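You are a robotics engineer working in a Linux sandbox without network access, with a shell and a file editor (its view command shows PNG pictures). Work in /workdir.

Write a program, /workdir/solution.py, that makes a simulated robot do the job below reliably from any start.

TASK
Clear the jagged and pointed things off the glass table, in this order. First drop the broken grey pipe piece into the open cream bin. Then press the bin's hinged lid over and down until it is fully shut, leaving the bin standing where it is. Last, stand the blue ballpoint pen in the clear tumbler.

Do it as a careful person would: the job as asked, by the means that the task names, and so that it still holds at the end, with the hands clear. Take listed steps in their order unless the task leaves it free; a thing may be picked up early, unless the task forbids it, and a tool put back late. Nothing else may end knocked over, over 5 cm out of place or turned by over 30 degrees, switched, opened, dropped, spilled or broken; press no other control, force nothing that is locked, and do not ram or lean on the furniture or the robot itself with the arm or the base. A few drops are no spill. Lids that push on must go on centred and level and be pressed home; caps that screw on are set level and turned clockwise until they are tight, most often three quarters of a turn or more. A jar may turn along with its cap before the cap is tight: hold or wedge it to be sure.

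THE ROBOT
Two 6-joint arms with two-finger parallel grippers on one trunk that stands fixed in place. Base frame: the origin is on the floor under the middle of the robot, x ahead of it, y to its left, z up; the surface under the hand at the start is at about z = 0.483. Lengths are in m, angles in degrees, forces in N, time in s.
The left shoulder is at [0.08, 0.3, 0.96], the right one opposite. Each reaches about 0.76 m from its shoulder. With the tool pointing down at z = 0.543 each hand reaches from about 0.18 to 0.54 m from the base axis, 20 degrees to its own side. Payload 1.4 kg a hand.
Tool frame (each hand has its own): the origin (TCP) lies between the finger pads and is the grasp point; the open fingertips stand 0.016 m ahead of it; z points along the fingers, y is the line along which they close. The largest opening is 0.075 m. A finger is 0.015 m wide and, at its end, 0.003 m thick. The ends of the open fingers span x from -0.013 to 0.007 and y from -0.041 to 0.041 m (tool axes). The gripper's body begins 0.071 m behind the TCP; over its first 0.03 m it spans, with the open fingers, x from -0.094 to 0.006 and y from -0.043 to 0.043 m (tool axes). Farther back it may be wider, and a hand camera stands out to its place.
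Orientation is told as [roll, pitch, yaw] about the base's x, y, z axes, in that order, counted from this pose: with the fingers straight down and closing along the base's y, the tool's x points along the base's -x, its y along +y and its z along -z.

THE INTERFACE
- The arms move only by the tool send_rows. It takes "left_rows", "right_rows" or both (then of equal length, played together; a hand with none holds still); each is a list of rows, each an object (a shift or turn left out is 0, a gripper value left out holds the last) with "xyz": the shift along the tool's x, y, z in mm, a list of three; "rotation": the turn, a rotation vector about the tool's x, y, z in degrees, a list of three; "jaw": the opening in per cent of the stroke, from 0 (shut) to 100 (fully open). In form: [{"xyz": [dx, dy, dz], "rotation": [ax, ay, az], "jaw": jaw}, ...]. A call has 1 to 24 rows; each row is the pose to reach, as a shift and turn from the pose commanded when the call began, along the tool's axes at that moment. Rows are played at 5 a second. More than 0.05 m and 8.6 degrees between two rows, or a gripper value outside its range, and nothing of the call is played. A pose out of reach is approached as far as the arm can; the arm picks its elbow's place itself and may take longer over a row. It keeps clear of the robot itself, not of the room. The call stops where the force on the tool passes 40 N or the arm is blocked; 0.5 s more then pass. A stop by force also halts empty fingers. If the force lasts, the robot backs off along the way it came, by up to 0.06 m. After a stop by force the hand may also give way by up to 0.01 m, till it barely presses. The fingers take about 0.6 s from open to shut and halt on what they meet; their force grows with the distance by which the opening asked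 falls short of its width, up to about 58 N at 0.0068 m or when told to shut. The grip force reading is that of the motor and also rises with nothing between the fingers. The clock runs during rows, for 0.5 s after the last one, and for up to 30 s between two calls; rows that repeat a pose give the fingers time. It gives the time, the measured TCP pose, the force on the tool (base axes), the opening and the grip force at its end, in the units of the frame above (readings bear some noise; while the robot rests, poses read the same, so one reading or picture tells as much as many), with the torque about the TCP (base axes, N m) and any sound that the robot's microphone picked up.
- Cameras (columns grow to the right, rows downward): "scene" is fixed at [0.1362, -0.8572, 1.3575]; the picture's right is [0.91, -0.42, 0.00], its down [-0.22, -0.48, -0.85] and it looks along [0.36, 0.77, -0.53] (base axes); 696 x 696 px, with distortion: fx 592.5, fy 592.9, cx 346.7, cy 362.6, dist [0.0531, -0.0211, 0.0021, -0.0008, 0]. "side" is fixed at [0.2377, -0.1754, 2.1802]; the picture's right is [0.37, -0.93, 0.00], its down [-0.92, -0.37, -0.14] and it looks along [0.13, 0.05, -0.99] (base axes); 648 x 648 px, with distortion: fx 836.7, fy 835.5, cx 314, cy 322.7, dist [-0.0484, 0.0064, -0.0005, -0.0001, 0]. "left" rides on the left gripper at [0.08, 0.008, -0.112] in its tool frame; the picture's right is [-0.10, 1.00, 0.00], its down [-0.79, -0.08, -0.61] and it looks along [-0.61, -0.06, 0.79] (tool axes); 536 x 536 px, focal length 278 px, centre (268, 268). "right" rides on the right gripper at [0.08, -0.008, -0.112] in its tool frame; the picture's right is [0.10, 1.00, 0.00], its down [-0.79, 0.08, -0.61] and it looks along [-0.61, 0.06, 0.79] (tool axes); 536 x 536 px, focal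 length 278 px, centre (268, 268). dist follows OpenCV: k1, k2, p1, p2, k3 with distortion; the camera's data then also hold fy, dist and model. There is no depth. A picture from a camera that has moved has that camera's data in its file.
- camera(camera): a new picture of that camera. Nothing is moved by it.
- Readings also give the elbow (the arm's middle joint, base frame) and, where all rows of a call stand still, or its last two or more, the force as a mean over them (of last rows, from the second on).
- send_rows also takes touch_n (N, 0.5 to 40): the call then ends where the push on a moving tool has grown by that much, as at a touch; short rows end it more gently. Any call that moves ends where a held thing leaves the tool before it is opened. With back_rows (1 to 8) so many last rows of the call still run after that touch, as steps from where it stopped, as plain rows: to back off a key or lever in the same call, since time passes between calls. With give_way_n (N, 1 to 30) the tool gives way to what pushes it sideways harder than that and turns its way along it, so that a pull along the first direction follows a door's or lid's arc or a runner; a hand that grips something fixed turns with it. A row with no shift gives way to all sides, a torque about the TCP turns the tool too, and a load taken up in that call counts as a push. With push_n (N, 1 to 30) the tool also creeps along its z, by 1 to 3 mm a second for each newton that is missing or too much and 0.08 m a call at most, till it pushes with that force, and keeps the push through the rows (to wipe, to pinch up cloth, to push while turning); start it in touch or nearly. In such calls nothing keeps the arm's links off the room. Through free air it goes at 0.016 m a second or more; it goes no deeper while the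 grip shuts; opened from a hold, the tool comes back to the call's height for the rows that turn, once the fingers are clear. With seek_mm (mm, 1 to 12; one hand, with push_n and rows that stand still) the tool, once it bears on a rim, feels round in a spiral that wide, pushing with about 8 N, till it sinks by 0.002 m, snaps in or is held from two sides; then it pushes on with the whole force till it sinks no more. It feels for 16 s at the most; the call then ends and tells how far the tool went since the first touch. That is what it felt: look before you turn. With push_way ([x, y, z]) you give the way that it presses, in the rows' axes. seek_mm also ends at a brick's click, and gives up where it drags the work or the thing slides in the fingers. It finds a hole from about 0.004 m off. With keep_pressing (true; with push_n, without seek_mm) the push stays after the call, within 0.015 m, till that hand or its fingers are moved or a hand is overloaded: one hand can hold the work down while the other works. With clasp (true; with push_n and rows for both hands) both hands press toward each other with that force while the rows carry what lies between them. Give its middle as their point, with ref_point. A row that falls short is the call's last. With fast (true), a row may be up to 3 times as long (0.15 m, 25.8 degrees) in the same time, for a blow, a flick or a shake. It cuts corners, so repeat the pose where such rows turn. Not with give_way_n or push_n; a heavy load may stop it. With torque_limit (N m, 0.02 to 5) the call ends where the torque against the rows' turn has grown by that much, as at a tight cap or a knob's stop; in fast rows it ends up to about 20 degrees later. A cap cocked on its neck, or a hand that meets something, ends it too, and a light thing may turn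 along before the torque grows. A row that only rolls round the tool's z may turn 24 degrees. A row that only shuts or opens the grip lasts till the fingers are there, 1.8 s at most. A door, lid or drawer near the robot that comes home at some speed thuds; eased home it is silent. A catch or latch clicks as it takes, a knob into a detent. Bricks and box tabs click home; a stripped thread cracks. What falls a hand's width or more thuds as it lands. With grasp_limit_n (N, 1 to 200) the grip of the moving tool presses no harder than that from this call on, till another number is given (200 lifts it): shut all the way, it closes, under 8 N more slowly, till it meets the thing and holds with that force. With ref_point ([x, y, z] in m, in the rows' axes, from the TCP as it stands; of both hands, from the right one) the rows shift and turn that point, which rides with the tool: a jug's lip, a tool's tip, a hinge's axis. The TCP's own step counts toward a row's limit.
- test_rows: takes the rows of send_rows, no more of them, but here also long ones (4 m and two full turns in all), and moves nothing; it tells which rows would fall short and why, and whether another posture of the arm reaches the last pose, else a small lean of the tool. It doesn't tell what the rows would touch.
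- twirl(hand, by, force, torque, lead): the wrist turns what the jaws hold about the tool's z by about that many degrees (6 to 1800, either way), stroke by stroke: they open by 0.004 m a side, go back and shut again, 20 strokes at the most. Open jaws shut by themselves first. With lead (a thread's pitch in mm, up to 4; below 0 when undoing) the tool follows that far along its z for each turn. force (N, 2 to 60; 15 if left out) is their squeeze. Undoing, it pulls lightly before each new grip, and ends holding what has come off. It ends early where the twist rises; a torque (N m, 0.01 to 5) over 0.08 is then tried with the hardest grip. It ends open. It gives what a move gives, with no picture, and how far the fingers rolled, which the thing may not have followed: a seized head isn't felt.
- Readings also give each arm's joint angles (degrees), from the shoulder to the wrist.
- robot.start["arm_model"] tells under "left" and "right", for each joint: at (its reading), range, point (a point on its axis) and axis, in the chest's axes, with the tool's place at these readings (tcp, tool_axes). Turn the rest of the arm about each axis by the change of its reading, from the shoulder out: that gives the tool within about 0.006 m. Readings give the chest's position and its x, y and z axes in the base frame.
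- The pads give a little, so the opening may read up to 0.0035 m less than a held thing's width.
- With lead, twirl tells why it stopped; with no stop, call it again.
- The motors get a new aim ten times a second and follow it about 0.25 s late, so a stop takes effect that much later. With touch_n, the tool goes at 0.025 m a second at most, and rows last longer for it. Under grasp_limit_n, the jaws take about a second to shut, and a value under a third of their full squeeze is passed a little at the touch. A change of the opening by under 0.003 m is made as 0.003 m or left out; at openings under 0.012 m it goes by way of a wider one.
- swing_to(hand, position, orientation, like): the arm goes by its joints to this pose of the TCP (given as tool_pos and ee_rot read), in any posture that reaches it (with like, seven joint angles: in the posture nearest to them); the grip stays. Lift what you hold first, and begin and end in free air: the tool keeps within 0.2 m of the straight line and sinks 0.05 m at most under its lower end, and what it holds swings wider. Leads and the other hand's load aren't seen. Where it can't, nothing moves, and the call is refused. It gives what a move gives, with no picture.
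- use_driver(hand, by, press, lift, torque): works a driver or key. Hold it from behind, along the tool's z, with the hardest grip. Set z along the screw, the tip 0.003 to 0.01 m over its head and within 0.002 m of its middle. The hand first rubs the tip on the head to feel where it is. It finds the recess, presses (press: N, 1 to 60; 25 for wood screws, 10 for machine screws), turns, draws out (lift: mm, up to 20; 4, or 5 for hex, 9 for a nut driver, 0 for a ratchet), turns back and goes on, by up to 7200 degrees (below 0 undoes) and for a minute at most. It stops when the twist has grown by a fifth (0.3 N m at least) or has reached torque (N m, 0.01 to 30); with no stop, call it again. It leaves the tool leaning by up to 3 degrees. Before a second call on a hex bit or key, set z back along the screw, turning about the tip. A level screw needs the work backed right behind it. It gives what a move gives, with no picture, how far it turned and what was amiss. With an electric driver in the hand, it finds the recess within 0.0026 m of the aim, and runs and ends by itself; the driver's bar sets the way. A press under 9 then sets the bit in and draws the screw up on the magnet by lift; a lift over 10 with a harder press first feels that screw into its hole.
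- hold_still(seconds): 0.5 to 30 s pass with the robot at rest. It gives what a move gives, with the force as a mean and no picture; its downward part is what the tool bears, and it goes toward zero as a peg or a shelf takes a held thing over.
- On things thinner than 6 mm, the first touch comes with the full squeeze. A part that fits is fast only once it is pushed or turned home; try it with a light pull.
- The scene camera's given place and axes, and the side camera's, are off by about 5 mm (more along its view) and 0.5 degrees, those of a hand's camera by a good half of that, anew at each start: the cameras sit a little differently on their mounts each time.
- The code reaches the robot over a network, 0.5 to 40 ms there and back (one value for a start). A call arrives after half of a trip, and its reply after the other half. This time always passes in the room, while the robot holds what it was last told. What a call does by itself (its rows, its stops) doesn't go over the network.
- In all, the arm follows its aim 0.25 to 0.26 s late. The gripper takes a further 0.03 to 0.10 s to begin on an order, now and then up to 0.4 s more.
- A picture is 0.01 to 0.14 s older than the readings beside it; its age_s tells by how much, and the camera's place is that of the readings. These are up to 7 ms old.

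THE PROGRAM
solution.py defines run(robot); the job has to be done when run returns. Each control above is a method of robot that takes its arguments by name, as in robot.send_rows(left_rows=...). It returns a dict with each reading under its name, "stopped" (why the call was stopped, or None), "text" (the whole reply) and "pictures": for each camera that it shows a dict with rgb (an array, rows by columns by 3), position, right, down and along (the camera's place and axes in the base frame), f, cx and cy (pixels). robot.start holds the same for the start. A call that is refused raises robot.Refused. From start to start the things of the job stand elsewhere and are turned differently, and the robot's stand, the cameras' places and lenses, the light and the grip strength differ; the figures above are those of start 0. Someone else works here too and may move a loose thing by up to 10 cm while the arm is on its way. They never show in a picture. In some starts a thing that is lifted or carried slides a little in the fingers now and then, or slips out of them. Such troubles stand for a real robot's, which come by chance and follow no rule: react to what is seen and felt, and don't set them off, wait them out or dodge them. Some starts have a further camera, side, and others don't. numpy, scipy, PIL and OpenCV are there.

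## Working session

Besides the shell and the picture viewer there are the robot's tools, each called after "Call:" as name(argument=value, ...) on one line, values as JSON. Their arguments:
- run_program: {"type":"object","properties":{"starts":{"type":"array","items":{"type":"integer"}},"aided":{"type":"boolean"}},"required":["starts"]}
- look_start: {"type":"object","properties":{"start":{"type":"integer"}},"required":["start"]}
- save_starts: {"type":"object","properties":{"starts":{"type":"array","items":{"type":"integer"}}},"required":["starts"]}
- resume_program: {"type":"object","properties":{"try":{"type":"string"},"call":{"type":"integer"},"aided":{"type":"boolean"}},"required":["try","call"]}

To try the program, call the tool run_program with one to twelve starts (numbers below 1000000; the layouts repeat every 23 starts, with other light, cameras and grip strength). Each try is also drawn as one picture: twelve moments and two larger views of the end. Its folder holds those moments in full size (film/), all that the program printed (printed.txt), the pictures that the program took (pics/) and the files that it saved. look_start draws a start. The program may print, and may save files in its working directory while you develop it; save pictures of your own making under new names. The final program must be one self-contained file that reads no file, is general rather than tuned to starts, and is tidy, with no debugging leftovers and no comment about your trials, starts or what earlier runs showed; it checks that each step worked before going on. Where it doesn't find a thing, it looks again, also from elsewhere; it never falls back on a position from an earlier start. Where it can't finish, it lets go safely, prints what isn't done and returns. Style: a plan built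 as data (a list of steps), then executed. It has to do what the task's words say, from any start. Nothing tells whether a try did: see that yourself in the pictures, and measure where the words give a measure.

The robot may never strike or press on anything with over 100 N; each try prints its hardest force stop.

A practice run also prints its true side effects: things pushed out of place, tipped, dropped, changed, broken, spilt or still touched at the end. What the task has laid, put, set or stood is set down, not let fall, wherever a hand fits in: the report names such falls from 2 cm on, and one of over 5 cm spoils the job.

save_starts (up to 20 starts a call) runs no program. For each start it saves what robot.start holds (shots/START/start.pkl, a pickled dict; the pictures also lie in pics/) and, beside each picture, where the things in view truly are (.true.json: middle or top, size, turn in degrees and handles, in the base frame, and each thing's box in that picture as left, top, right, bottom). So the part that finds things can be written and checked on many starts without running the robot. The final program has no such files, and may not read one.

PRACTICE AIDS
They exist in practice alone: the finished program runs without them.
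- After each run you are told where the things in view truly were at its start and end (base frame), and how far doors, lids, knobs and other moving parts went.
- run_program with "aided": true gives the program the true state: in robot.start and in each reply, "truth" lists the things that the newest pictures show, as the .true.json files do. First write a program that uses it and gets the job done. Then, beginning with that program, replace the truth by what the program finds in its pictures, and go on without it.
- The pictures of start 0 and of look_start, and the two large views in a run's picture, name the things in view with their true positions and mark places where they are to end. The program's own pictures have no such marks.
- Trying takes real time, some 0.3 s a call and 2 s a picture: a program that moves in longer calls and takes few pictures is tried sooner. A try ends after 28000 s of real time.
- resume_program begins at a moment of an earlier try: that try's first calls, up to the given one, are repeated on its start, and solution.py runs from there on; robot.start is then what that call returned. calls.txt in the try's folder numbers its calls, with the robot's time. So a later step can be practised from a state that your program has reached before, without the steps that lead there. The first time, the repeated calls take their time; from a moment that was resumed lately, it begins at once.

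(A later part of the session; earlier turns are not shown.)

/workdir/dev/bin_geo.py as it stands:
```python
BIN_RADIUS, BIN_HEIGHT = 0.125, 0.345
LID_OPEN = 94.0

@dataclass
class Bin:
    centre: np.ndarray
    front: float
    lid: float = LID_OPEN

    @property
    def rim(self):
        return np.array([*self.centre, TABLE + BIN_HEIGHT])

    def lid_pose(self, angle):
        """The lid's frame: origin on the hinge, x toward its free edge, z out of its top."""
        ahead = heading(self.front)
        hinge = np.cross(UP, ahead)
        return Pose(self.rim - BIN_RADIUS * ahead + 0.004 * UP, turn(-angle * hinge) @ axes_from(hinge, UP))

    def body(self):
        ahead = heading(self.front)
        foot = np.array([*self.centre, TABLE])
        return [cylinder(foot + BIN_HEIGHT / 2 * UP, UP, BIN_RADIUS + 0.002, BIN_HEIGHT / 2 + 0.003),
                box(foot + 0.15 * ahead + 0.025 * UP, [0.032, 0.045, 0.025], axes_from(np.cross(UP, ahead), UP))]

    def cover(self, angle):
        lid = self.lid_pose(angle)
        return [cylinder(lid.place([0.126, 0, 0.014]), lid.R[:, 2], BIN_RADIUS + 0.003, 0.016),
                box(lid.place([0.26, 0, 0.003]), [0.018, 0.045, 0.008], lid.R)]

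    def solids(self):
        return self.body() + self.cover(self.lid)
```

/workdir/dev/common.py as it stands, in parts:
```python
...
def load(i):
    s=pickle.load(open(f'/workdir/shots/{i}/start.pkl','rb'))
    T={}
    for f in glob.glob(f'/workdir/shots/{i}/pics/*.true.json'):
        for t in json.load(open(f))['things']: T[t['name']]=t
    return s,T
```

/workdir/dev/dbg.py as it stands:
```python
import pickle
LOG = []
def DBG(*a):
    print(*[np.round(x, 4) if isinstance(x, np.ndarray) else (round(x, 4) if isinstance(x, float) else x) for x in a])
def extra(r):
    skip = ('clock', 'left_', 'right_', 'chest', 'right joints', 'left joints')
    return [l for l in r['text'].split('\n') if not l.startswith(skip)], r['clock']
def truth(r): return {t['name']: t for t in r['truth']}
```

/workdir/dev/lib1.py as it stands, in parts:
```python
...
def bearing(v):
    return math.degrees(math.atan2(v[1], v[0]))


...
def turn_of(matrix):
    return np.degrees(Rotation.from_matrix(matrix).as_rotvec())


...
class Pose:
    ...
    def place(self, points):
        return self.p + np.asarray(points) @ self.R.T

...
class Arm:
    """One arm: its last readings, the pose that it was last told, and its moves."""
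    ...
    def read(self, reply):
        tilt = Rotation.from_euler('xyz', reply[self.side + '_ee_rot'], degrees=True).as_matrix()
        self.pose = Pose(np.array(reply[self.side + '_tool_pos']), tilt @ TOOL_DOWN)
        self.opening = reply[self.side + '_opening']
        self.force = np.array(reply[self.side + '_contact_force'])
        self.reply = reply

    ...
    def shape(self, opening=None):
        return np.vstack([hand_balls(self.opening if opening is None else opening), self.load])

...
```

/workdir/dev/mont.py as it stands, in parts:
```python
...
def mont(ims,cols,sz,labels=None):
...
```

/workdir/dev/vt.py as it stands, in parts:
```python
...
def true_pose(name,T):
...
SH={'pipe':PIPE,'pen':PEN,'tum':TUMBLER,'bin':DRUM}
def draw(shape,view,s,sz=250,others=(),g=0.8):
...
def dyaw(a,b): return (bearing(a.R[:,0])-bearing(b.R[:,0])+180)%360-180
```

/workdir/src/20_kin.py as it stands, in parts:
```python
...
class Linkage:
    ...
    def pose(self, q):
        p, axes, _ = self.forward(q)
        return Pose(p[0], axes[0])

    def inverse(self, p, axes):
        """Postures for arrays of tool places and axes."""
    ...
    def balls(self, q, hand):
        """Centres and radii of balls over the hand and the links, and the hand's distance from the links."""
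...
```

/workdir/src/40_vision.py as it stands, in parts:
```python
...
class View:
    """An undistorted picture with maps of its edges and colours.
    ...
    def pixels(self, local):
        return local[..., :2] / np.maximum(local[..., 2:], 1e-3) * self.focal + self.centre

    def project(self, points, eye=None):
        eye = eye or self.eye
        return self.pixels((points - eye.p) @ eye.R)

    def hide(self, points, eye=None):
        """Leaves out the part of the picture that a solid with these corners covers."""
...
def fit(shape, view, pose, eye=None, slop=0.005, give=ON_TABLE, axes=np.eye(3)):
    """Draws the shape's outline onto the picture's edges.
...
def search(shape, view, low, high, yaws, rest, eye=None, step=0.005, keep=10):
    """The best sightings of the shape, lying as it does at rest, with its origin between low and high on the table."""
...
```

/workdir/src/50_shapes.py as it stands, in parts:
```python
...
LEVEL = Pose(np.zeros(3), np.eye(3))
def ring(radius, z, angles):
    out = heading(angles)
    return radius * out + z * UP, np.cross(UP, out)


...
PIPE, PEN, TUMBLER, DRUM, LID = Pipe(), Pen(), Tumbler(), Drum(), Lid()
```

```bash
cd /workdir; cat > dev/t_survey.py <<'EOF'
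import os; os.environ['OMP_NUM_THREADS']='1'; os.environ['OPENBLAS_NUM_THREADS']='1'
exec(open('/workdir/dev/vt.py').read()); exec(open('/workdir/dev/bin_geo.py').read())
cv2.setNumThreads(1)
class Fake:
    def __init__(s,st): s.start=st
def hide_balls(view,c,r):
    loc=(c-view.eye.p)@view.eye.R
    for l,rr in zip(loc,r):
        if l[2]>rr:
            u=view.pixels(l); cv2.circle(view.clear,(int(u[0]),int(u[1])),int(rr*view.focal[0]/l[2]),0,-1)
def one(i):
    s,T=load(i); rb=Fake(s); arms=[Arm(rb,x) for x in ('left','right')]
    out=[]
    for cam in ('scene','side'):
        v=View(s['pictures'][cam],(0.004,0.4))
        for a in arms:
            c,r,_=a.linkage.balls(a.posture,a.shape()); hide_balls(v,c[0],r)
        v.hide(np.array(list(itertools.product((-0.14,0.16),(-0.435,0.435),(0.786,0.858)))))
        f=search(DRUM,v,(0.3,-0.5),(0.8,0.3),[0],LEVEL,step=0.008)
        b=f[0]; tp=true_pose('bin',T)
        far=[x.score for x in f if np.linalg.norm(x.pose.p-b.pose.p)>0.03]+[0]
        line=f'{i:5d} {cam:5s} bin {b.score:.2f}/{far[0]:.2f} e{1000*np.linalg.norm((b.pose.p-tp.p)[:2]):3.0f}'
        res=[]
        for fr in range(0,360,8):
            B=Bin(b.pose.p[:2],fr); lp=B.lid_pose(94)
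            sg=fit(LID,v,lp,b.eye,0.01,np.array([.003,.003,.003,1,1,1]))
            res.append((sg.score,fr,bearing(-sg.pose.R[:,2]),sg))
        res.sort(key=lambda r:-r[0]); r=res[0]
        nxt=[x[0] for x in res if abs((x[1]-r[1]+180)%360-180)>20][0]
        line+=f' lid {r[0]:.2f}/{nxt:.2f} d{(r[1]-bearing(tp.R[:,0])+180)%360-180:4.0f} {(r[2]-bearing(tp.R[:,0])+180)%360-180:4.0f}'
        B=Bin(tp.p[:2],bearing(tp.R[:,0]))
        v.hide(np.vstack([ring(0.125,z,np.arange(0,360,15.))[0]+b.pose.p for z in (0,0.345)]),b.eye)
        v.hide(B.lid_pose(94).place(ring(0.125,0.01,np.arange(0,360,15.))[0]+LID.middle),b.eye)
        for n,ys,st in (('pipe',range(0,360,9),0.005),('pen',range(0,360,6),0.004),('tum',[0],0.005)):
            f=search(SH[n],v,(0.16,-0.42),(0.6,0.26),ys,SH[n].rest,step=st)
            tp=true_pose(n,T)
            good=[x for x in f if np.linalg.norm((x.pose.p-tp.p)[:2])<0.03 and (n=='tum' or abs(dyaw(x.pose,tp))<12)]
            bad=[x.score for x in f if not any(x is g for g in good) and np.linalg.norm((x.pose.p-tp.p)[:2])>0.02]+[0]
            g=good[0].score if good else 0
            line+=f' | {n} {g:.2f}/{bad[0]:.2f}{"!!" if g<bad[0]+0.05 else "  "}'+(f' e{1000*np.linalg.norm((good[0].pose.p-tp.p)[:2]):3.0f}' if good else '     ')
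        out.append(line)
    return '\n'.join(out)
if __name__=='__main__':
    from multiprocessing import Pool
    ids=[int(a) for a in sys.argv[1:]] or sorted(int(d) for d in os.listdir('/workdir/shots'))
    with Pool(2) as p:
        for l in p.imap(one,ids): print(l,flush=True)
EOF
nohup python dev/t_survey.py > dev/survey.txt 2>&1 &
sleep 560; cat dev/survey.txt
```

```text
    0 scene bin 0.45/0.04 e  9 lid 0.30/0.29 d   0   -0 | pipe 0.80/0.26   e  9 | pen 0.89/0.58   e 16 | tum 0.70/0.15   e 11
    0 side  bin 0.43/0.18 e 10 lid 0.51/0.24 d   0   -3 | pipe 0.68/0.35   e  5 | pen 0.91/0.53   e  6 | tum 0.72/0.13   e  8
    1 scene bin 0.85/0.13 e 14 lid 0.97/0.40 d  -2   -0 | pipe 0.65/0.19   e  6 | pen 0.92/0.61   e  8 | tum 0.77/0.09   e 10
    1 side  bin 0.80/0.13 e  4 lid 0.77/0.39 d  -2   -2 | pipe 0.66/0.30   e  4 | pen 0.95/0.55   e  3 | tum 0.43/0.25   e  4
    2 scene bin 0.79/0.24 e  8 lid 0.95/0.37 d   2    1 | pipe 0.62/0.30   e 10 | pen 0.93/0.52   e  7 | tum 0.47/0.14   e 11
    2 side  bin 0.74/0.14 e  8 lid 0.60/0.35 d  -6   -4 | pipe 0.76/0.35   e  6 | pen 0.86/0.53   e  6 | tum 0.73/0.09   e  6
    3 scene bin 0.82/0.11 e  5 lid 0.99/0.40 d  -2   -0 | pipe 0.67/0.20   e  9 | pen 0.92/0.57   e  4 | tum 0.40/0.11   e 10
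    3 side  bin 0.81/0.22 e  5 lid 0.78/0.44 d  -2   -2 | pipe 0.62/0.23   e  2 | pen 0.95/0.55   e  2 | tum 0.72/0.17   e  3
    4 scene bin 0.86/0.24 e 10 lid 0.84/0.40 d   4    2 | pipe 0.74/0.34   e  8 | pen 0.94/0.55   e  4 | tum 0.69/0.18   e  5
    4 side  bin 0.76/0.16 e  3 lid 0.52/0.24 d  -4   -4 | pipe 0.66/0.24   e 11 | pen 0.84/0.56   e 11 | tum 0.76/0.17   e  9
    5 scene bin 0.80/0.28 e 12 lid 0.72/0.22 d  -2   -1 | pipe 0.65/0.30   e  5 | pen 0.93/0.68   e  9 | tum 0.81/0.20   e 12
    5 side  bin 0.74/0.28 e  6 lid 0.67/0.30 d   6    3 | pipe 0.67/0.40   e 13 | pen 0.96/0.56   e 14 | tum 0.57/0.10   e 10
    6 scene bin 0.87/0.24 e 14 lid 0.88/0.42 d   6    4 | pipe 0.51/0.21   e 15 | pen 0.91/0.67   e 11 | tum 0.51/0.09   e 23
    6 side  bin 0.79/0.12 e  4 lid 0.54/0.26 d   6    2 | pipe 0.78/0.27   e  5 | pen 0.94/0.57   e  7 | tum 0.45/0.16   e  4
    7 scene bin 0.54/0.10 e  2 lid 0.35/0.23 d  -2   -2 | pipe 0.64/0.21   e  2 | pen 0.00/0.26!!      | tum 0.48/0.10   e 11
    7 side  bin 0.49/0.10 e  8 lid 0.73/0.34 d   6    3 | pipe 0.64/0.24   e 11 | pen 0.89/0.54   e 10 | tum 0.62/0.02   e  9
    8 scene bin 0.79/0.28 e  3 lid 0.79/0.39 d  -2   -1 | pipe 0.66/0.31   e  5 | pen 0.95/0.56   e  8 | tum 0.65/0.15   e 14
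    8 side  bin 0.70/0.21 e  4 lid 0.58/0.42 d  -2   -3 | pipe 0.65/0.31   e  2 | pen 0.93/0.54   e  1 | tum 0.72/0.18   e  3
    9 scene bin 0.88/0.13 e 10 lid 0.95/0.43 d  -2   -0 | pipe 0.65/0.35   e  4 | pen 0.95/0.54   e  4 | tum 0.72/0.08   e  5
    9 side  bin 0.81/0.22 e 10 lid 0.91/0.54 d  -2   -1 | pipe 0.70/0.29   e 11 | pen 0.94/0.54   e  8 | tum 0.71/0.19   e  7
   10 scene bin 0.86/0.20 e  9 lid 0.93/0.41 d  -2   -0 | pipe 0.71/0.31   e 13 | pen 0.96/0.53   e 15 | tum 0.57/0.16   e 15
   10 side  bin 0.87/0.13 e  6 lid 0.85/0.42 d  -2   -2 | pipe 0.65/0.33   e  7 | pen 0.93/0.56   e  9 | tum 0.60/0.05   e  5
   11 scene bin 0.85/0.18 e  7 lid 0.88/0.36 d   6    3 | pipe 0.53/0.29   e  2 | pen 0.93/0.54   e  1 | tum 0.60/0.14   e  0
   11 side  bin 0.85/0.17 e  4 lid 0.82/0.32 d  -2   -2 | pipe 0.49/0.28   e  5 | pen 0.89/0.53   e  4 | tum 0.83/0.15   e  5
   12 scene bin 0.43/0.16 e  8 lid 0.68/0.46 d   5    1 | pipe 0.82/0.41   e 15 | pen 0.95/0.55   e 10 | tum 0.69/0.16   e 13
   12 side  bin 0.20/0.15 e564 lid 0.32/0.25 d-179 -180 | pipe 0.00/0.41!!      | pen 0.94/0.54   e  5 | tum 0.55/0.22   e  4
   13 scene bin 0.86/0.23 e  7 lid 0.89/0.39 d  -7   -2 | pipe 0.75/0.35   e  7 | pen 0.94/0.58   e  6 | tum 0.75/0.04   e  5
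   13 side  bin 0.88/0.12 e  1 lid 0.84/0.38 d  -7   -3 | pipe 0.79/0.14   e  9 | pen 0.94/0.54   e 10 | tum 0.55/0.16   e 10
   14 scene bin 0.86/0.22 e 12 lid 0.96/0.32 d  -2   -0 | pipe 0.73/0.35   e 18 | pen 0.94/0.55   e 16 | tum 0.60/0.12   e 20
   14 side  bin 0.82/0.15 e  5 lid 0.70/0.32 d  -2   -3 | pipe 0.56/0.33   e  4 | pen 0.94/0.55   e  1 | tum 0.69/0.15   e  1
   15 scene bin 0.82/0.29 e 12 lid 0.98/0.27 d  -2   -1 | pipe 0.46/0.27   e 18 | pen 0.96/0.56   e 20 | tum 0.76/0.14   e 17
   15 side  bin 0.84/0.12 e  2 lid 0.75/0.37 d  -2   -2 | pipe 0.63/0.28   e  5 | pen 0.95/0.56   e  6 | tum 0.63/0.14   e  4
   16 scene bin 0.87/0.20 e 10 lid 0.93/0.39 d  -2   -0 | pipe 0.66/0.31   e 11 | pen 0.94/0.55   e 16 | tum 0.72/0.13   e 14
   16 side  bin 0.78/0.23 e  5 lid 0.78/0.37 d  -2   -2 | pipe 0.42/0.40!! e  9 | pen 0.87/0.54   e 10 | tum 0.72/0.13   e  8
   17 scene bin 0.85/0.10 e  9 lid 0.96/0.42 d  -2   -1 | pipe 0.69/0.27   e 10 | pen 0.93/0.57   e 14 | tum 0.75/0.18   e 14
   17 side  bin 0.87/0.15 e  4 lid 0.74/0.28 d  -2   -2 | pipe 0.61/0.25   e 11 | pen 0.89/0.55   e 12 | tum 0.80/0.12   e 11
   18 scene bin 0.84/0.24 e  5 lid 0.84/0.45 d  -2   -1 | pipe 0.66/0.20   e 14 | pen 0.92/0.56   e 16 | tum 0.62/0.17   e 17
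   18 side  bin 0.80/0.12 e  8 lid 0.62/0.43 d  -2   -3 | pipe 0.67/0.45   e  8 | pen 0.92/0.55   e  9 | tum 0.54/0.08   e  1
   19 scene bin 0.46/0.09 e  9 lid 0.34/0.11 d   5    5 | pipe 0.76/0.18   e 14 | pen 0.73/0.51   e 12 | tum 0.68/0.14   e  8
   19 side  bin 0.39/0.23 e  4 lid 0.45/0.22 d  -3   -0 | pipe 0.64/0.27   e  8 | pen 0.87/0.55   e  9 | tum 0.59/0.18   e 10
   20 scene bin 0.84/0.14 e 17 lid 0.95/0.39 d  -1   -0 | pipe 0.70/0.29   e 15 | pen 0.96/0.59   e 16 | tum 0.64/0.11   e 20
   20 side  bin 0.84/0.21 e  5 lid 0.88/0.40 d  -1   -2 | pipe 0.76/0.18   e  2 | pen 0.93/0.59   e  6 | tum 0.61/0.05   e  5
   21 scene bin 0.80/0.29 e  2 lid 0.99/0.45 d  -2   -1 | pipe 0.44/0.16   e  3 | pen 0.94/0.58   e  5 | tum 0.65/0.13   e  5
   21 side  bin 0.79/0.17 e  5 lid 0.75/0.34 d  -2   -2 | pipe 0.63/0.36   e  6 | pen 0.95/0.55   e  7 | tum 0.80/0.05   e  3
   22 scene bin 0.86/0.09 e  9 lid 0.89/0.41 d  -2   -0 | pipe 0.57/0.18   e  6 | pen 0.94/0.65   e  6 | tum 0.64/0.13   e 11
   22 side  bin 0.80/0.11 e  4 lid 0.71/0.34 d  -2   -2 | pipe 0.63/0.24   e  1 | pen 0.93/0.55   e  2 | tum 0.66/0.02   e  1
  100 scene bin 0.83/0.29 e 12 lid 0.76/0.33 d  -2   -1 | pipe 0.68/0.39   e  4 | pen 0.94/0.52   e  6 | tum 0.60/0.16   e  3
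  100 side  bin 0.66/0.17 e  5 lid 0.44/0.20 d  -2   -3 | pipe 0.45/0.27   e  3 | pen 0.92/0.55   e  6 | tum 0.82/0.20   e  4
  101 scene bin 0.80/0.09 e 11 lid 0.98/0.45 d  -2    0 | pipe 0.59/0.19   e  6 | pen 0.96/0.53   e  2 | tum 0.62/0.17   e  6
  101 side  bin 0.85/0.14 e  6 lid 0.84/0.37 d  -2   -2 | pipe 0.63/0.26   e  8 | pen 0.94/0.56   e  4 | tum 0.70/0.06   e  5
  102 scene bin 0.85/0.11 e  7 lid 0.95/0.41 d  -2    1 | pipe 0.67/0.33   e 27 | pen 0.95/0.55   e 26 | tum 0.58/0.06   e 25
  102 side  bin 0.86/0.21 e  5 lid 0.82/0.38 d  -2   -2 | pipe 0.70/0.19   e  6 | pen 0.96/0.56   e  4 | tum 0.79/0.05   e  6
  103 scene bin 0.82/0.11 e 13 lid 0.98/0.28 d  -2   -1 | pipe 0.59/0.28   e 16 | pen 0.95/0.50   e 17 | tum 0.71/0.10   e 20
  103 side  bin 0.83/0.15 e  4 lid 0.78/0.33 d  -2   -2 | pipe 0.61/0.37   e 10 | pen 0.90/0.52   e  9 | tum 0.68/0.15   e  6
  104 scene bin 0.58/0.18 e  4 lid 0.64/0.33 d  -3   -2 | pipe 0.68/0.19   e  8 | pen 0.92/0.61   e 14 | tum 0.59/0.14   e 25
  104 side  bin 0.38/0.24 e  8 lid 0.74/0.19 d  -3   -1 | pipe 0.81/0.33   e 10 | pen 0.94/0.54   e  7 | tum 0.65/0.11   e 11
  105 scene bin 0.87/0.19 e  9 lid 0.89/0.40 d   1    1 | pipe 0.00/0.32!!      | pen 0.95/0.54   e 11 | tum 0.50/0.10   e 13
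  105 side  bin 0.75/0.26 e  1 lid 0.82/0.43 d  -7   -3 | pipe 0.71/0.15   e 11 | pen 0.95/0.53   e 11 | tum 0.57/0.10   e  6
  106 scene bin 0.85/0.05 e 10 lid 0.96/0.43 d  -2   -1 | pipe 0.55/0.17   e 13 | pen 0.93/0.70   e 12 | tum 0.42/0.20   e 21
  106 side  bin 0.81/0.20 e  2 lid 0.80/0.43 d  -2   -2 | pipe 0.70/0.26   e  2 | pen 0.95/0.55   e  5 | tum 0.52/0.11   e  3
  107 scene bin 0.73/0.15 e  3 lid 0.94/0.46 d   6    4 | pipe 0.45/0.15   e 12 | pen 0.96/0.54   e 10 | tum 0.72/0.10   e 11
  107 side  bin 0.79/0.14 e  1 lid 0.73/0.35 d  -2   -1 | pipe 0.58/0.28   e  2 | pen 0.94/0.56   e  3 | tum 0.70/0.26   e  5
  108 scene bin 0.85/0.07 e  8 lid 0.96/0.37 d  -2   -0 | pipe 0.54/0.22   e 12 | pen 0.95/0.54   e 14 | tum 0.72/0.16   e 15
  108 side  bin 0.84/0.24 e  3 lid 0.84/0.42 d  -2   -2 | pipe 0.78/0.21   e  2 | pen 0.94/0.53   e  5 | tum 0.83/0.14   e  3
  109 scene bin 0.88/0.31 e  5 lid 0.89/0.38 d   6    3 | pipe 0.73/0.36   e 11 | pen 0.96/0.53   e 11 | tum 0.68/0.12   e 13
  109 side  bin 0.89/0.25 e  5 lid 0.76/0.35 d   6    2 | pipe 0.53/0.21   e  5 | pen 0.93/0.55   e  3 | tum 0.78/0.11   e  2
  110 scene bin 0.87/0.21 e  3 lid 0.87/0.45 d  -2   -1 | pipe 0.55/0.22   e  7 | pen 0.94/0.59   e  6 | tum 0.73/0.19   e  6
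  110 side  bin 0.73/0.19 e  3 lid 0.64/0.53 d  -2   -3 | pipe 0.72/0.34   e  5 | pen 0.95/0.54   e  3 | tum 0.56/0.12   e  4
  111 scene bin 0.53/0.13 e  4 lid 0.44/0.21 d  -3   -1 | pipe 0.77/0.25   e  9 | pen 0.00/0.21!!      | tum 0.66/0.12   e 20
  111 side  bin 0.41/0.11 e 10 lid 0.78/0.30 d   5    2 | pipe 0.47/0.25   e  8 | pen 0.87/0.55   e  7 | tum 0.66/0.08   e  8
  112 scene bin 0.86/0.18 e  6 lid 0.92/0.42 d  -1    1 | pipe 0.42/0.27   e  8 | pen 0.92/0.55   e  6 | tum 0.62/0.22   e 14
  112 side  bin 0.83/0.16 e  1 lid 0.88/0.37 d  -1   -2 | pipe 0.73/0.29   e  0 | pen 0.91/0.56   e  4 | tum 0.66/0.14   e  5
  113 scene bin 0.87/0.08 e  6 lid 0.96/0.43 d  -2    1 | pipe 0.38/0.26   e  6 | pen 0.94/0.54   e  8 | tum 0.72/0.12   e  9
  113 side  bin 0.84/0.21 e  2 lid 0.73/0.39 d  -2   -1 | pipe 0.56/0.42   e  7 | pen 0.93/0.53   e  4 | tum 0.56/0.00   e  7
  114 scene bin 0.79/0.27 e  5 lid 0.98/0.32 d  -2   -1 | pipe 0.70/0.25   e 11 | pen 0.93/0.63   e  7 | tum 0.45/0.11   e 10
  114 side  bin 0.78/0.16 e  4 lid 0.89/0.41 d  -2   -1 | pipe 0.69/0.36   e  5 | pen 0.93/0.55   e  7 | tum 0.67/0.16   e  4
  115 scene bin 0.52/0.09 e 24 lid 0.85/0.54 d   0   -1 | pipe 0.66/0.25   e 27 | pen 0.93/0.60   e 25 | tum 0.00/0.64!!     
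  115 side  bin 0.58/0.25 e 12 lid 0.37/0.27 d  -8   -9 | pipe 0.50/0.34   e 12 | pen 0.89/0.53   e 10 | tum 0.62/0.18   e  9
  116 scene bin 0.86/0.05 e  9 lid 0.91/0.39 d  -2   -0 | pipe 0.62/0.29   e 20 | pen 0.95/0.56   e 22 | tum 0.60/0.14   e 26
  116 side  bin 0.82/0.13 e  4 lid 0.69/0.26 d  -2   -2 | pipe 0.44/0.24   e  3 | pen 0.91/0.53   e  3 | tum 0.55/0.13   e  2
  117 scene bin 0.82/0.06 e 10 lid 0.92/0.42 d  -6   -2 | pipe 0.59/0.31   e 13 | pen 0.94/0.52   e  9 | tum 0.40/0.09   e 13
  117 side  bin 0.84/0.11 e  2 lid 0.68/0.36 d  -6   -3 | pipe 0.50/0.35   e  6 | pen 0.85/0.53   e  3 | tum 0.65/0.02   e  5
  118 scene bin 0.81/0.24 e  3 lid 0.97/0.27 d  -2   -1 | pipe 0.53/0.19   e 16 | pen 0.94/0.55   e 15 | tum 0.67/0.12   e 16
  118 side  bin 0.73/0.20 e  3 lid 0.69/0.32 d  -2   -3 | pipe 0.38/0.22   e  6 | pen 0.90/0.54   e  5 | tum 0.68/0.13   e  4
  119 scene bin 0.88/0.22 e  3 lid 0.84/0.34 d  -4   -1 | pipe 0.77/0.29   e  9 | pen 0.94/0.51   e 13 | tum 0.62/0.13   e 13
  119 side  bin 0.75/0.14 e  8 lid 0.47/0.35 d  -4   -3 | pipe 0.73/0.30   e 10 | pen 0.93/0.55   e 10 | tum 0.80/0.14   e  8
  120 scene bin 0.81/0.24 e  7 lid 0.81/0.31 d  -2   -2 | pipe 0.58/0.25   e  2 | pen 0.93/0.71   e  4 | tum 0.69/0.14   e  3
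  120 side  bin 0.75/0.25 e  3 lid 0.60/0.37 d  -2   -3 | pipe 0.63/0.27   e  3 | pen 0.95/0.54   e  6 | tum 0.51/0.04   e  3
  121 scene bin 0.84/0.25 e 11 lid 0.79/0.42 d  -2   -1 | pipe 0.62/0.23   e  2 | pen 0.95/0.60   e  4 | tum 0.71/0.15   e  8
  121 side  bin 0.63/0.18 e  6 lid 0.42/0.22 d  -2   -2 | pipe 0.65/0.17   e  4 | pen 0.89/0.56   e  2 | tum 0.79/0.14   e  5
  122 scene bin 0.47/0.11 e  2 lid 0.30/0.14 d  -2   -1 | pipe 0.79/0.22   e  3 | pen 0.92/0.52   e 22 | tum 0.76/0.24   e 18
  122 side  bin 0.48/0.13 e  7 lid 0.62/0.38 d   6    4 | pipe 0.62/0.35   e  3 | pen 0.92/0.54   e  1 | tum 0.67/0.13   e  2
  223 scene bin 0.87/0.25 e  4 lid 0.93/0.36 d  -2   -0 | pipe 0.68/0.36   e  8 | pen 0.96/0.55   e  6 | tum 0.73/0.13   e  3
  223 side  bin 0.82/0.10 e  4 lid 0.74/0.31 d  -2   -2 | pipe 0.52/0.21   e  3 | pen 0.92/0.56   e  4 | tum 0.71/0.06   e  5
  324 scene bin 0.79/0.24 e 11 lid 0.93/0.23 d   2    1 | pipe 0.52/0.29   e  8 | pen 0.94/0.54   e  4 | tum 0.35/0.14   e  4
  324 side  bin 0.78/0.21 e  7 lid 0.72/0.64 d  -6   -4 | pipe 0.58/0.32   e  7 | pen 0.95/0.55   e  9 | tum 0.73/0.23   e 11
  425 scene bin 0.88/0.21 e  6 lid 0.96/0.38 d  -2   -1 | pipe 0.48/0.17   e  9 | pen 0.94/0.55   e  9 | tum 0.31/0.12   e 11
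  425 side  bin 0.83/0.10 e  1 lid 0.74/0.33 d  -2   -2 | pipe 0.59/0.23   e  8 | pen 0.89/0.53   e 10 | tum 0.63/0.04   e 12
  526 scene bin 0.86/0.21 e 19 lid 0.96/0.42 d  -1   -1 | pipe 0.70/0.25   e 17 | pen 0.95/0.54   e 17 | tum 0.64/0.11   e 12
  526 side  bin 0.85/0.18 e  4 lid 0.82/0.42 d  -1   -1 | pipe 0.66/0.20   e  6 | pen 0.94/0.57   e  5 | tum 0.74/0.11   e  7
  627 scene bin 0.85/0.21 e  7 lid 0.80/0.41 d  -2   -1 | pipe 0.49/0.28   e  6 | pen 0.95/0.56   e  7 | tum 0.58/0.09   e  5
  627 side  bin 0.71/0.18 e  5 lid 0.48/0.30 d  -2   -3 | pipe 0.75/0.24   e  7 | pen 0.94/0.59   e  7 | tum 0.73/0.11   e  6
  728 scene bin 0.86/0.20 e 12 lid 0.90/0.31 d  -2   -1 | pipe 0.72/0.40   e 12 | pen 0.90/0.55   e 12 | tum 0.59/0.13   e 10
  728 side  bin 0.85/0.13 e  6 lid 0.73/0.30 d  -2   -2 | pipe 0.68/0.29   e  6 | pen 0.93/0.53   e  7 | tum 0.67/0.19   e  5
  829 scene bin 0.85/0.22 e  5 lid 0.97/0.35 d  -2   -1 | pipe 0.65/0.30   e  7 | pen 0.94/0.59   e  6 | tum 0.74/0.10   e  4
  829 side  bin 0.85/0.13 e  3 lid 0.71/0.32 d  -2   -2 | pipe 0.48/0.27   e  2 | pen 0.93/0.54   e  4 | tum 0.55/0.13   e  3
  930 scene bin 0.81/0.08 e  6 lid 0.97/0.45 d  -2   -0 | pipe 0.62/0.25   e 13 | pen 0.93/0.55   e 15 | tum 0.47/0.13   e 22
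  930 side  bin 0.83/0.16 e  3 lid 0.79/0.41 d  -2   -2 | pipe 0.57/0.33   e  8 | pen 0.92/0.55   e  6 | tum 0.73/0.14   e  8
 1031 scene bin 0.60/0.10 e  4 lid 0.52/0.21 d   5    4 | pipe 0.64/0.15   e  4 | pen 0.28/0.32!! e 11 | tum 0.52/0.14   e 18
 1031 side  bin 0.37/0.16 e  9 lid 0.58/0.18 d   5    3 | pipe 0.63/0.20   e  2 | pen 0.88/0.55   e  1 | tum 0.73/0.15   e  4
 2032 scene bin 0.81/0.32 e  5 lid 0.80/0.26 d  -2   -1 | pipe 0.69/0.37   e  6 | pen 0.94/0.55   e  5 | tum 0.61/0.14   e  9
 2032 side  bin 0.72/0.14 e  4 lid 0.47/0.25 d  -2   -3 | pipe 0.57/0.22   e  6 | pen 0.92/0.55   e  6 | tum 0.86/0.11   e  8
 3033 scene bin 0.85/0.27 e  3 lid 0.96/0.37 d  -1   -1 | pipe 0.73/0.31   e  9 | pen 0.96/0.60   e 10 | tum 0.56/0.18   e 18
 3033 side  bin 0.85/0.14 e  4 lid 0.92/0.39 d  -1   -2 | pipe 0.71/0.29   e  1 | pen 0.96/0.57   e  6 | tum 0.57/0.11   e  3
 4034 scene bin 0.84/0.10 e  3 lid 0.96/0.43 d  -2   -1 | pipe 0.60/0.19   e 10 | pen 0.95/0.55   e 10 | tum 0.69/0.19   e 15
 4034 side  bin 0.80/0.15 e  3 lid 0.69/0.37 d  -2   -1 | pipe 0.65/0.25   e  6 | pen 0.92/0.54   e  4 | tum 0.76/0.10   e  3
 5035 scene bin 0.81/0.21 e  3 lid 0.96/0.35 d  -2   -1 | pipe 0.47/0.19   e  8 | pen 0.93/0.57   e 11 | tum 0.59/0.18   e 10
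 5035 side  bin 0.82/0.21 e  8 lid 0.81/0.43 d  -2   -2 | pipe 0.54/0.23   e 11 | pen 0.91/0.53   e  8 | tum 0.69/0.11   e  4
 6036 scene bin 0.87/0.05 e  3 lid 0.95/0.41 d  -2   -0 | pipe 0.43/0.26   e  9 | pen 0.95/0.56   e 12 | tum 0.66/0.12   e 15
 6036 side  bin 0.74/0.13 e  6 lid 0.68/0.34 d  -2   -3 | pipe 0.67/0.37   e  5 | pen 0.94/0.54   e  7 | tum 0.73/0.26   e  6
 7037 scene bin 0.85/0.18 e  7 lid 0.96/0.34 d  -2   -1 | pipe 0.70/0.38   e 10 | pen 0.94/0.55   e  6 | tum 0.55/0.14   e  3
 7037 side  bin 0.79/0.16 e  7 lid 0.72/0.32 d  -2   -2 | pipe 0.59/0.24   e 11 | pen 0.92/0.53   e  7 | tum 0.60/0.16   e  8
 8038 scene bin 0.87/0.21 e  4 lid 0.97/0.37 d  -2   -1 | pipe 0.70/0.27   e  5 | pen 0.96/0.55   e  3 | tum 0.68/0.14   e  6
 8038 side  bin 0.85/0.18 e  1 lid 0.77/0.43 d  -2   -2 | pipe 0.65/0.24   e 12 | pen 0.95/0.55   e  9 | tum 0.75/0.08   e  6
 9039 scene bin 0.66/0.19 e 19 lid 0.47/0.12 d   0    1 | pipe 0.31/0.39!! e  4 | pen 0.95/0.57   e  6 | tum 0.57/0.16   e  5
 9039 side  bin 0.48/0.13 e  3 lid 0.67/0.32 d  -8   -4 | pipe 0.66/0.20   e  4 | pen 0.95/0.55   e  3 | tum 0.72/0.14   e  0
```

```bash
cd /workdir; cat > /tmp/t2.py <<'EOF'
exec(open('/workdir/dev/vt.py').read())
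import os
ids=sorted(int(d) for d in os.listdir('shots'))
class Fake:
    def __init__(s,st): s.start=st
outs=[]
for side in ('left','right'):
    ims=np.array([load(i)[0]['pictures'][side]['rgb'] for i in ids[:30]]).astype('f')
    m=ims.mean(0)
    s,T=load(0); a=Arm(Fake(s),side); v=View(s['pictures'][side],(0,0))
    im=cv2.resize((255*np.clip(m/160,0,1)**0.7).astype('u1')[...,::-1],None,fx=1.3,fy=1.3).copy()
    h=0.0375
    for sg in (-1,1):
        pts=np.array([(x,sg*y,z) for x,y,z in [(0.007,h-0.002,0.019),(0.007,h+0.006,0.019),(-0.013,h-0.002,0.019),(-0.013,h+0.006,0.019),(0.007,h-0.002,-0.06),(0.007,h+0.036,-0.055),(-0.05,h+0.036,-0.055),(-0.05,h-0.002,-0.06)]])
        u=v.project(a.pose.place(pts))*1.3
        cv2.polylines(im,[cv2.convexHull(u.astype('i4'))],True,(0,255,0),1)
    pts=np.array(list(itertools.product((-0.094,0.008),(-0.046,0.046),(-0.062,-0.15))))
    u=v.project(a.pose.place(pts))*1.3
    cv2.polylines(im,[cv2.convexHull(np.clip(u,-3000,3000).astype('i4'))],True,(0,255,255),1)
    outs.append(im)
cv2.imwrite('dev/m1.jpg',np.hstack(outs))
EOF
rm -f dev/m?.jpg; python /tmp/t2.py
```

```text
(no output)
```

View /workdir/dev/m1.jpg

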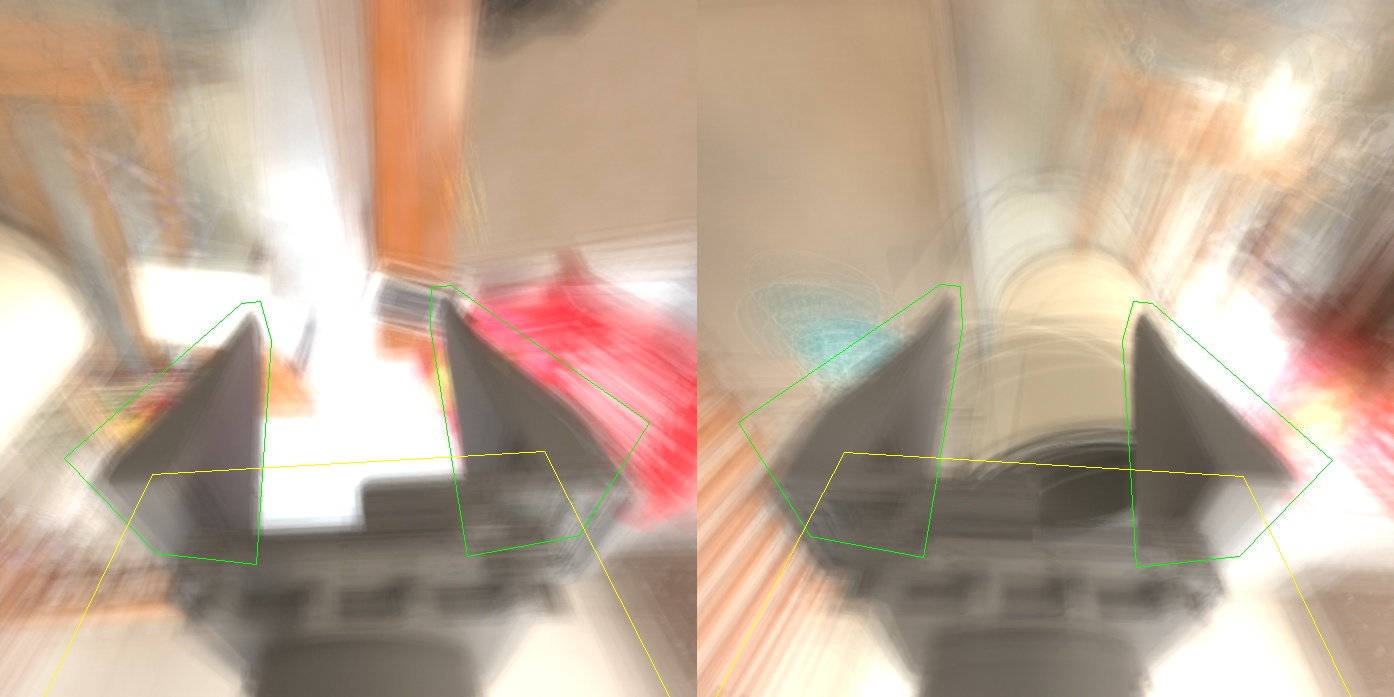

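```bash
cd /workdir; cat > /tmp/t3.py <<'EOF'
exec(open('/workdir/dev/vt.py').read())
class Fake:
    def __init__(s,st): s.start=st
def hand_hulls(opening):
    h=opening/2
    f=np.array([(0.007,h-0.002,0.019),(0.007,h+0.005,0.019),(-0.013,h-0.002,0.019),(-0.013,h+0.005,0.019),(0.007,h-0.002,-0.06),(0.007,h+0.031,-0.052),(-0.05,h+0.031,-0.052),(-0.05,h-0.002,-0.06)])
    return [f,f*[1,-1,1],np.array(list(itertools.product((-0.094,0.008),(-0.046,0.046),(-0.064,-0.15))))]
s,_=load(8); mounts={}
for side in ('left','right'):
    a=Arm(Fake(s),side); mounts[side]=a.pose.inverse()@View(s['pictures'][side],(0,0)).eye
log=pickle.load(open('runs/006_start8/log.pkl','rb'))
ims=[];labs=[]
T={}
for name,side,az,el,pic,tr in log:
    T.update(tr)
    v=View(pic,(0.008,3.5)); tool=v.eye@mounts[side].inverse()
    for hh in hand_hulls(0.075): v.hide(tool.place(hh))
    tp=true_pose(name,T); y0=bearing(tp.R[:,0])
    t=time.time()
    ys={'pipe':y0+np.arange(-24,25,6),'pen':y0+np.arange(-16,17,4),'tum':[0]}[name]
    f=search(SH[name],v,tp.p[:2]-0.05,tp.p[:2]+0.05,ys,SH[name].rest,step=0.004,keep=6)
    b=f[0]
    # thing in the camera frame -> shift of true world against read world
    print(name,side,az,el,'t%.1f'%(time.time()-t),[round(x.score,2) for x in f],'dp',1000*(b.pose.p-tp.p),'dyaw %.1f'%dyaw(b.pose,tp),'eye',1000*(b.eye.p-v.eye.p),turn_of(b.eye.R@v.eye.R.T))
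    ims.append(draw(SH[name],v,b,230)); labs.append('%.2f'%b.score)
cv2.imwrite('dev/m1.jpg',mont(ims,6,230,labs))
EOF
rm -f dev/m?.jpg; python /tmp/t3.py
```

```text
pipe right 0 89 t0.2 [np.float64(0.34), np.float64(0.09), np.float64(0.07), np.float64(0.0), np.float64(-0.03), np.float64(-0.04)] dp [-1.772  4.006  0.   ] dyaw -3.8 eye [-0.108 -0.154 -6.35 ] [ 1.452 -2.118  0.039]
pipe right 180 50 t0.2 [np.float64(0.61), np.float64(0.0), np.float64(-0.15), np.float64(-0.15), np.float64(-0.21), np.float64(-0.25)] dp [ 0.762 -2.96   0.   ] dyaw -3.1 eye [-0.071  0.025  0.263] [ 0.249 -1.11   0.039]
pipe right 135 45 t0.2 [np.float64(0.68), np.float64(0.67), np.float64(0.18), np.float64(-0.07), np.float64(-0.09), np.float64(-0.15)] dp [ 2.881 -4.515  0.   ] dyaw -2.7 eye [ 0.08  -0.14  -0.376] [0.973 0.215 0.028]
pipe right 225 45 t0.2 [np.float64(0.54), np.float64(0.5), np.float64(0.42), np.float64(-0.12), np.float64(-0.17), np.float64(-0.18)] dp [1.4   0.023 0.   ] dyaw -3.3 eye [-0.292 -0.052 -3.388] [ 0.426 -3.887  0.066]
pipe right 270 45 t0.2 [np.float64(0.43), np.float64(0.43), np.float64(0.41), np.float64(0.35), np.float64(0.08), np.float64(0.08)] dp [-0.484 -3.25   0.   ] dyaw -2.8 eye [-0.141 -0.275 -0.227] [ 0.976 -5.263 -0.181]
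pipe right 315 55 t0.1 [np.float64(0.23), np.float64(-0.04), np.float64(-0.1), np.float64(-0.11), np.float64(-0.23), np.float64(-0.24)] dp [-6.48  -2.346  0.   ] dyaw -3.2 eye [-0.295  0.009 -3.4  ] [ 2.588 -3.996 -0.019]
pipe right 0 60 t0.1 [np.float64(0.58), np.float64(0.57), np.float64(0.01), np.float64(-0.02), np.float64(-0.04), np.float64(-0.06)] dp [-6.112 -8.725  0.   ] dyaw -3.3 eye [-0.407 -0.34  -2.632] [ 3.375 -2.827 -0.017]
pipe left 180 50 t0.2 [np.float64(0.57), np.float64(0.52), np.float64(0.23), np.float64(0.22), np.float64(-0.03), np.float64(-0.09)] dp [ -4.208 -16.243   0.   ] dyaw 3.3 eye [ 0.466 -0.659 -5.127] [ 4.176  2.282 -0.293]
pipe left 135 45 t0.1 [np.float64(0.7), np.float64(0.69), np.float64(0.24), np.float64(0.11), np.float64(0.03), np.float64(-0.19)] dp [ -0.382 -11.2     0.   ] dyaw 4.5 eye [ 0.266 -0.993 -6.748] [ 4.943  1.307 -0.025]
pipe left 90 45 t0.2 [np.float64(0.82), np.float64(0.81), np.float64(0.81), np.float64(0.07), np.float64(-0.08), np.float64(-0.21)] dp [ -4.874 -10.498   0.   ] dyaw 2.9 eye [ 0.074 -0.909 -5.386] [ 3.161 -0.672 -0.002]
pipe left 45 55 t0.2 [np.float64(0.75), np.float64(0.75), np.float64(-0.02), np.float64(-0.03), np.float64(-0.14), np.float64(-0.19)] dp [-11.38   -6.924   0.   ] dyaw 2.4 eye [-0.374 -0.591 -4.992] [ 2.239 -0.421 -0.041]
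pipe left 0 60 t0.2 [np.float64(0.68), np.float64(0.04), np.float64(-0.12), np.float64(-0.13), np.float64(-0.21), np.float64(-0.23)] dp [-7.033 -6.12   0.   ] dyaw 2.7 eye [ -0.281  -0.099 -10.273] [-0.4   -0.799 -0.06 ]
pen left 180 50 t0.3 [np.float64(0.95), np.float64(0.69), np.float64(0.38), np.float64(0.32), np.float64(0.21), np.float64(0.18)] dp [ -1.338 -23.962  -0.   ] dyaw 5.9 eye [  0.393   0.153 -11.537] [-1.589  2.295  0.059]
pen left 135 45 t0.3 [np.float64(0.94), np.float64(0.6), np.float64(0.45), np.float64(0.44), np.float64(0.24), np.float64(0.24)] dp [  0.659 -14.133  -0.   ] dyaw 3.4 eye [  0.342  -0.201 -19.271] [-0.243  0.756  0.063]
pen left 90 45 t0.3 [np.float64(0.94), np.float64(0.68), np.float64(0.67), np.float64(0.6), np.float64(0.32), np.float64(0.29)] dp [ -7.612 -10.84   -0.   ] dyaw 3.0 eye [-0.164 -0.388 -9.148] [ 1.829 -1.835 -0.054]
tum left 0 89 t0.1 [np.float64(0.79), np.float64(0.15), np.float64(-0.01), np.float64(-0.1), np.float64(-0.11), np.float64(-0.15)] dp [ -4.997 -19.662   0.   ] dyaw -0.0 eye [-0.026 -0.06  -4.636] [-0.012 -0.391 -0.001]
tum left 180 50 t0.1 [np.float64(0.85), np.float64(0.58), np.float64(0.5), np.float64(0.12), np.float64(0.08), np.float64(0.06)] dp [ -8.295 -13.336   0.   ] dyaw -0.0 eye [ 0.366 -0.222 -6.489] [ 3.686  2.564 -0.075]
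tum left 135 45 t0.1 [np.float64(0.69), np.float64(0.5), np.float64(0.16), np.float64(0.1), np.float64(0.04), np.float64(0.02)] dp [-1.787 -9.721  0.   ] dyaw -0.0 eye [ 0.199 -0.519  2.305] [ 4.564  1.821 -0.102]
```

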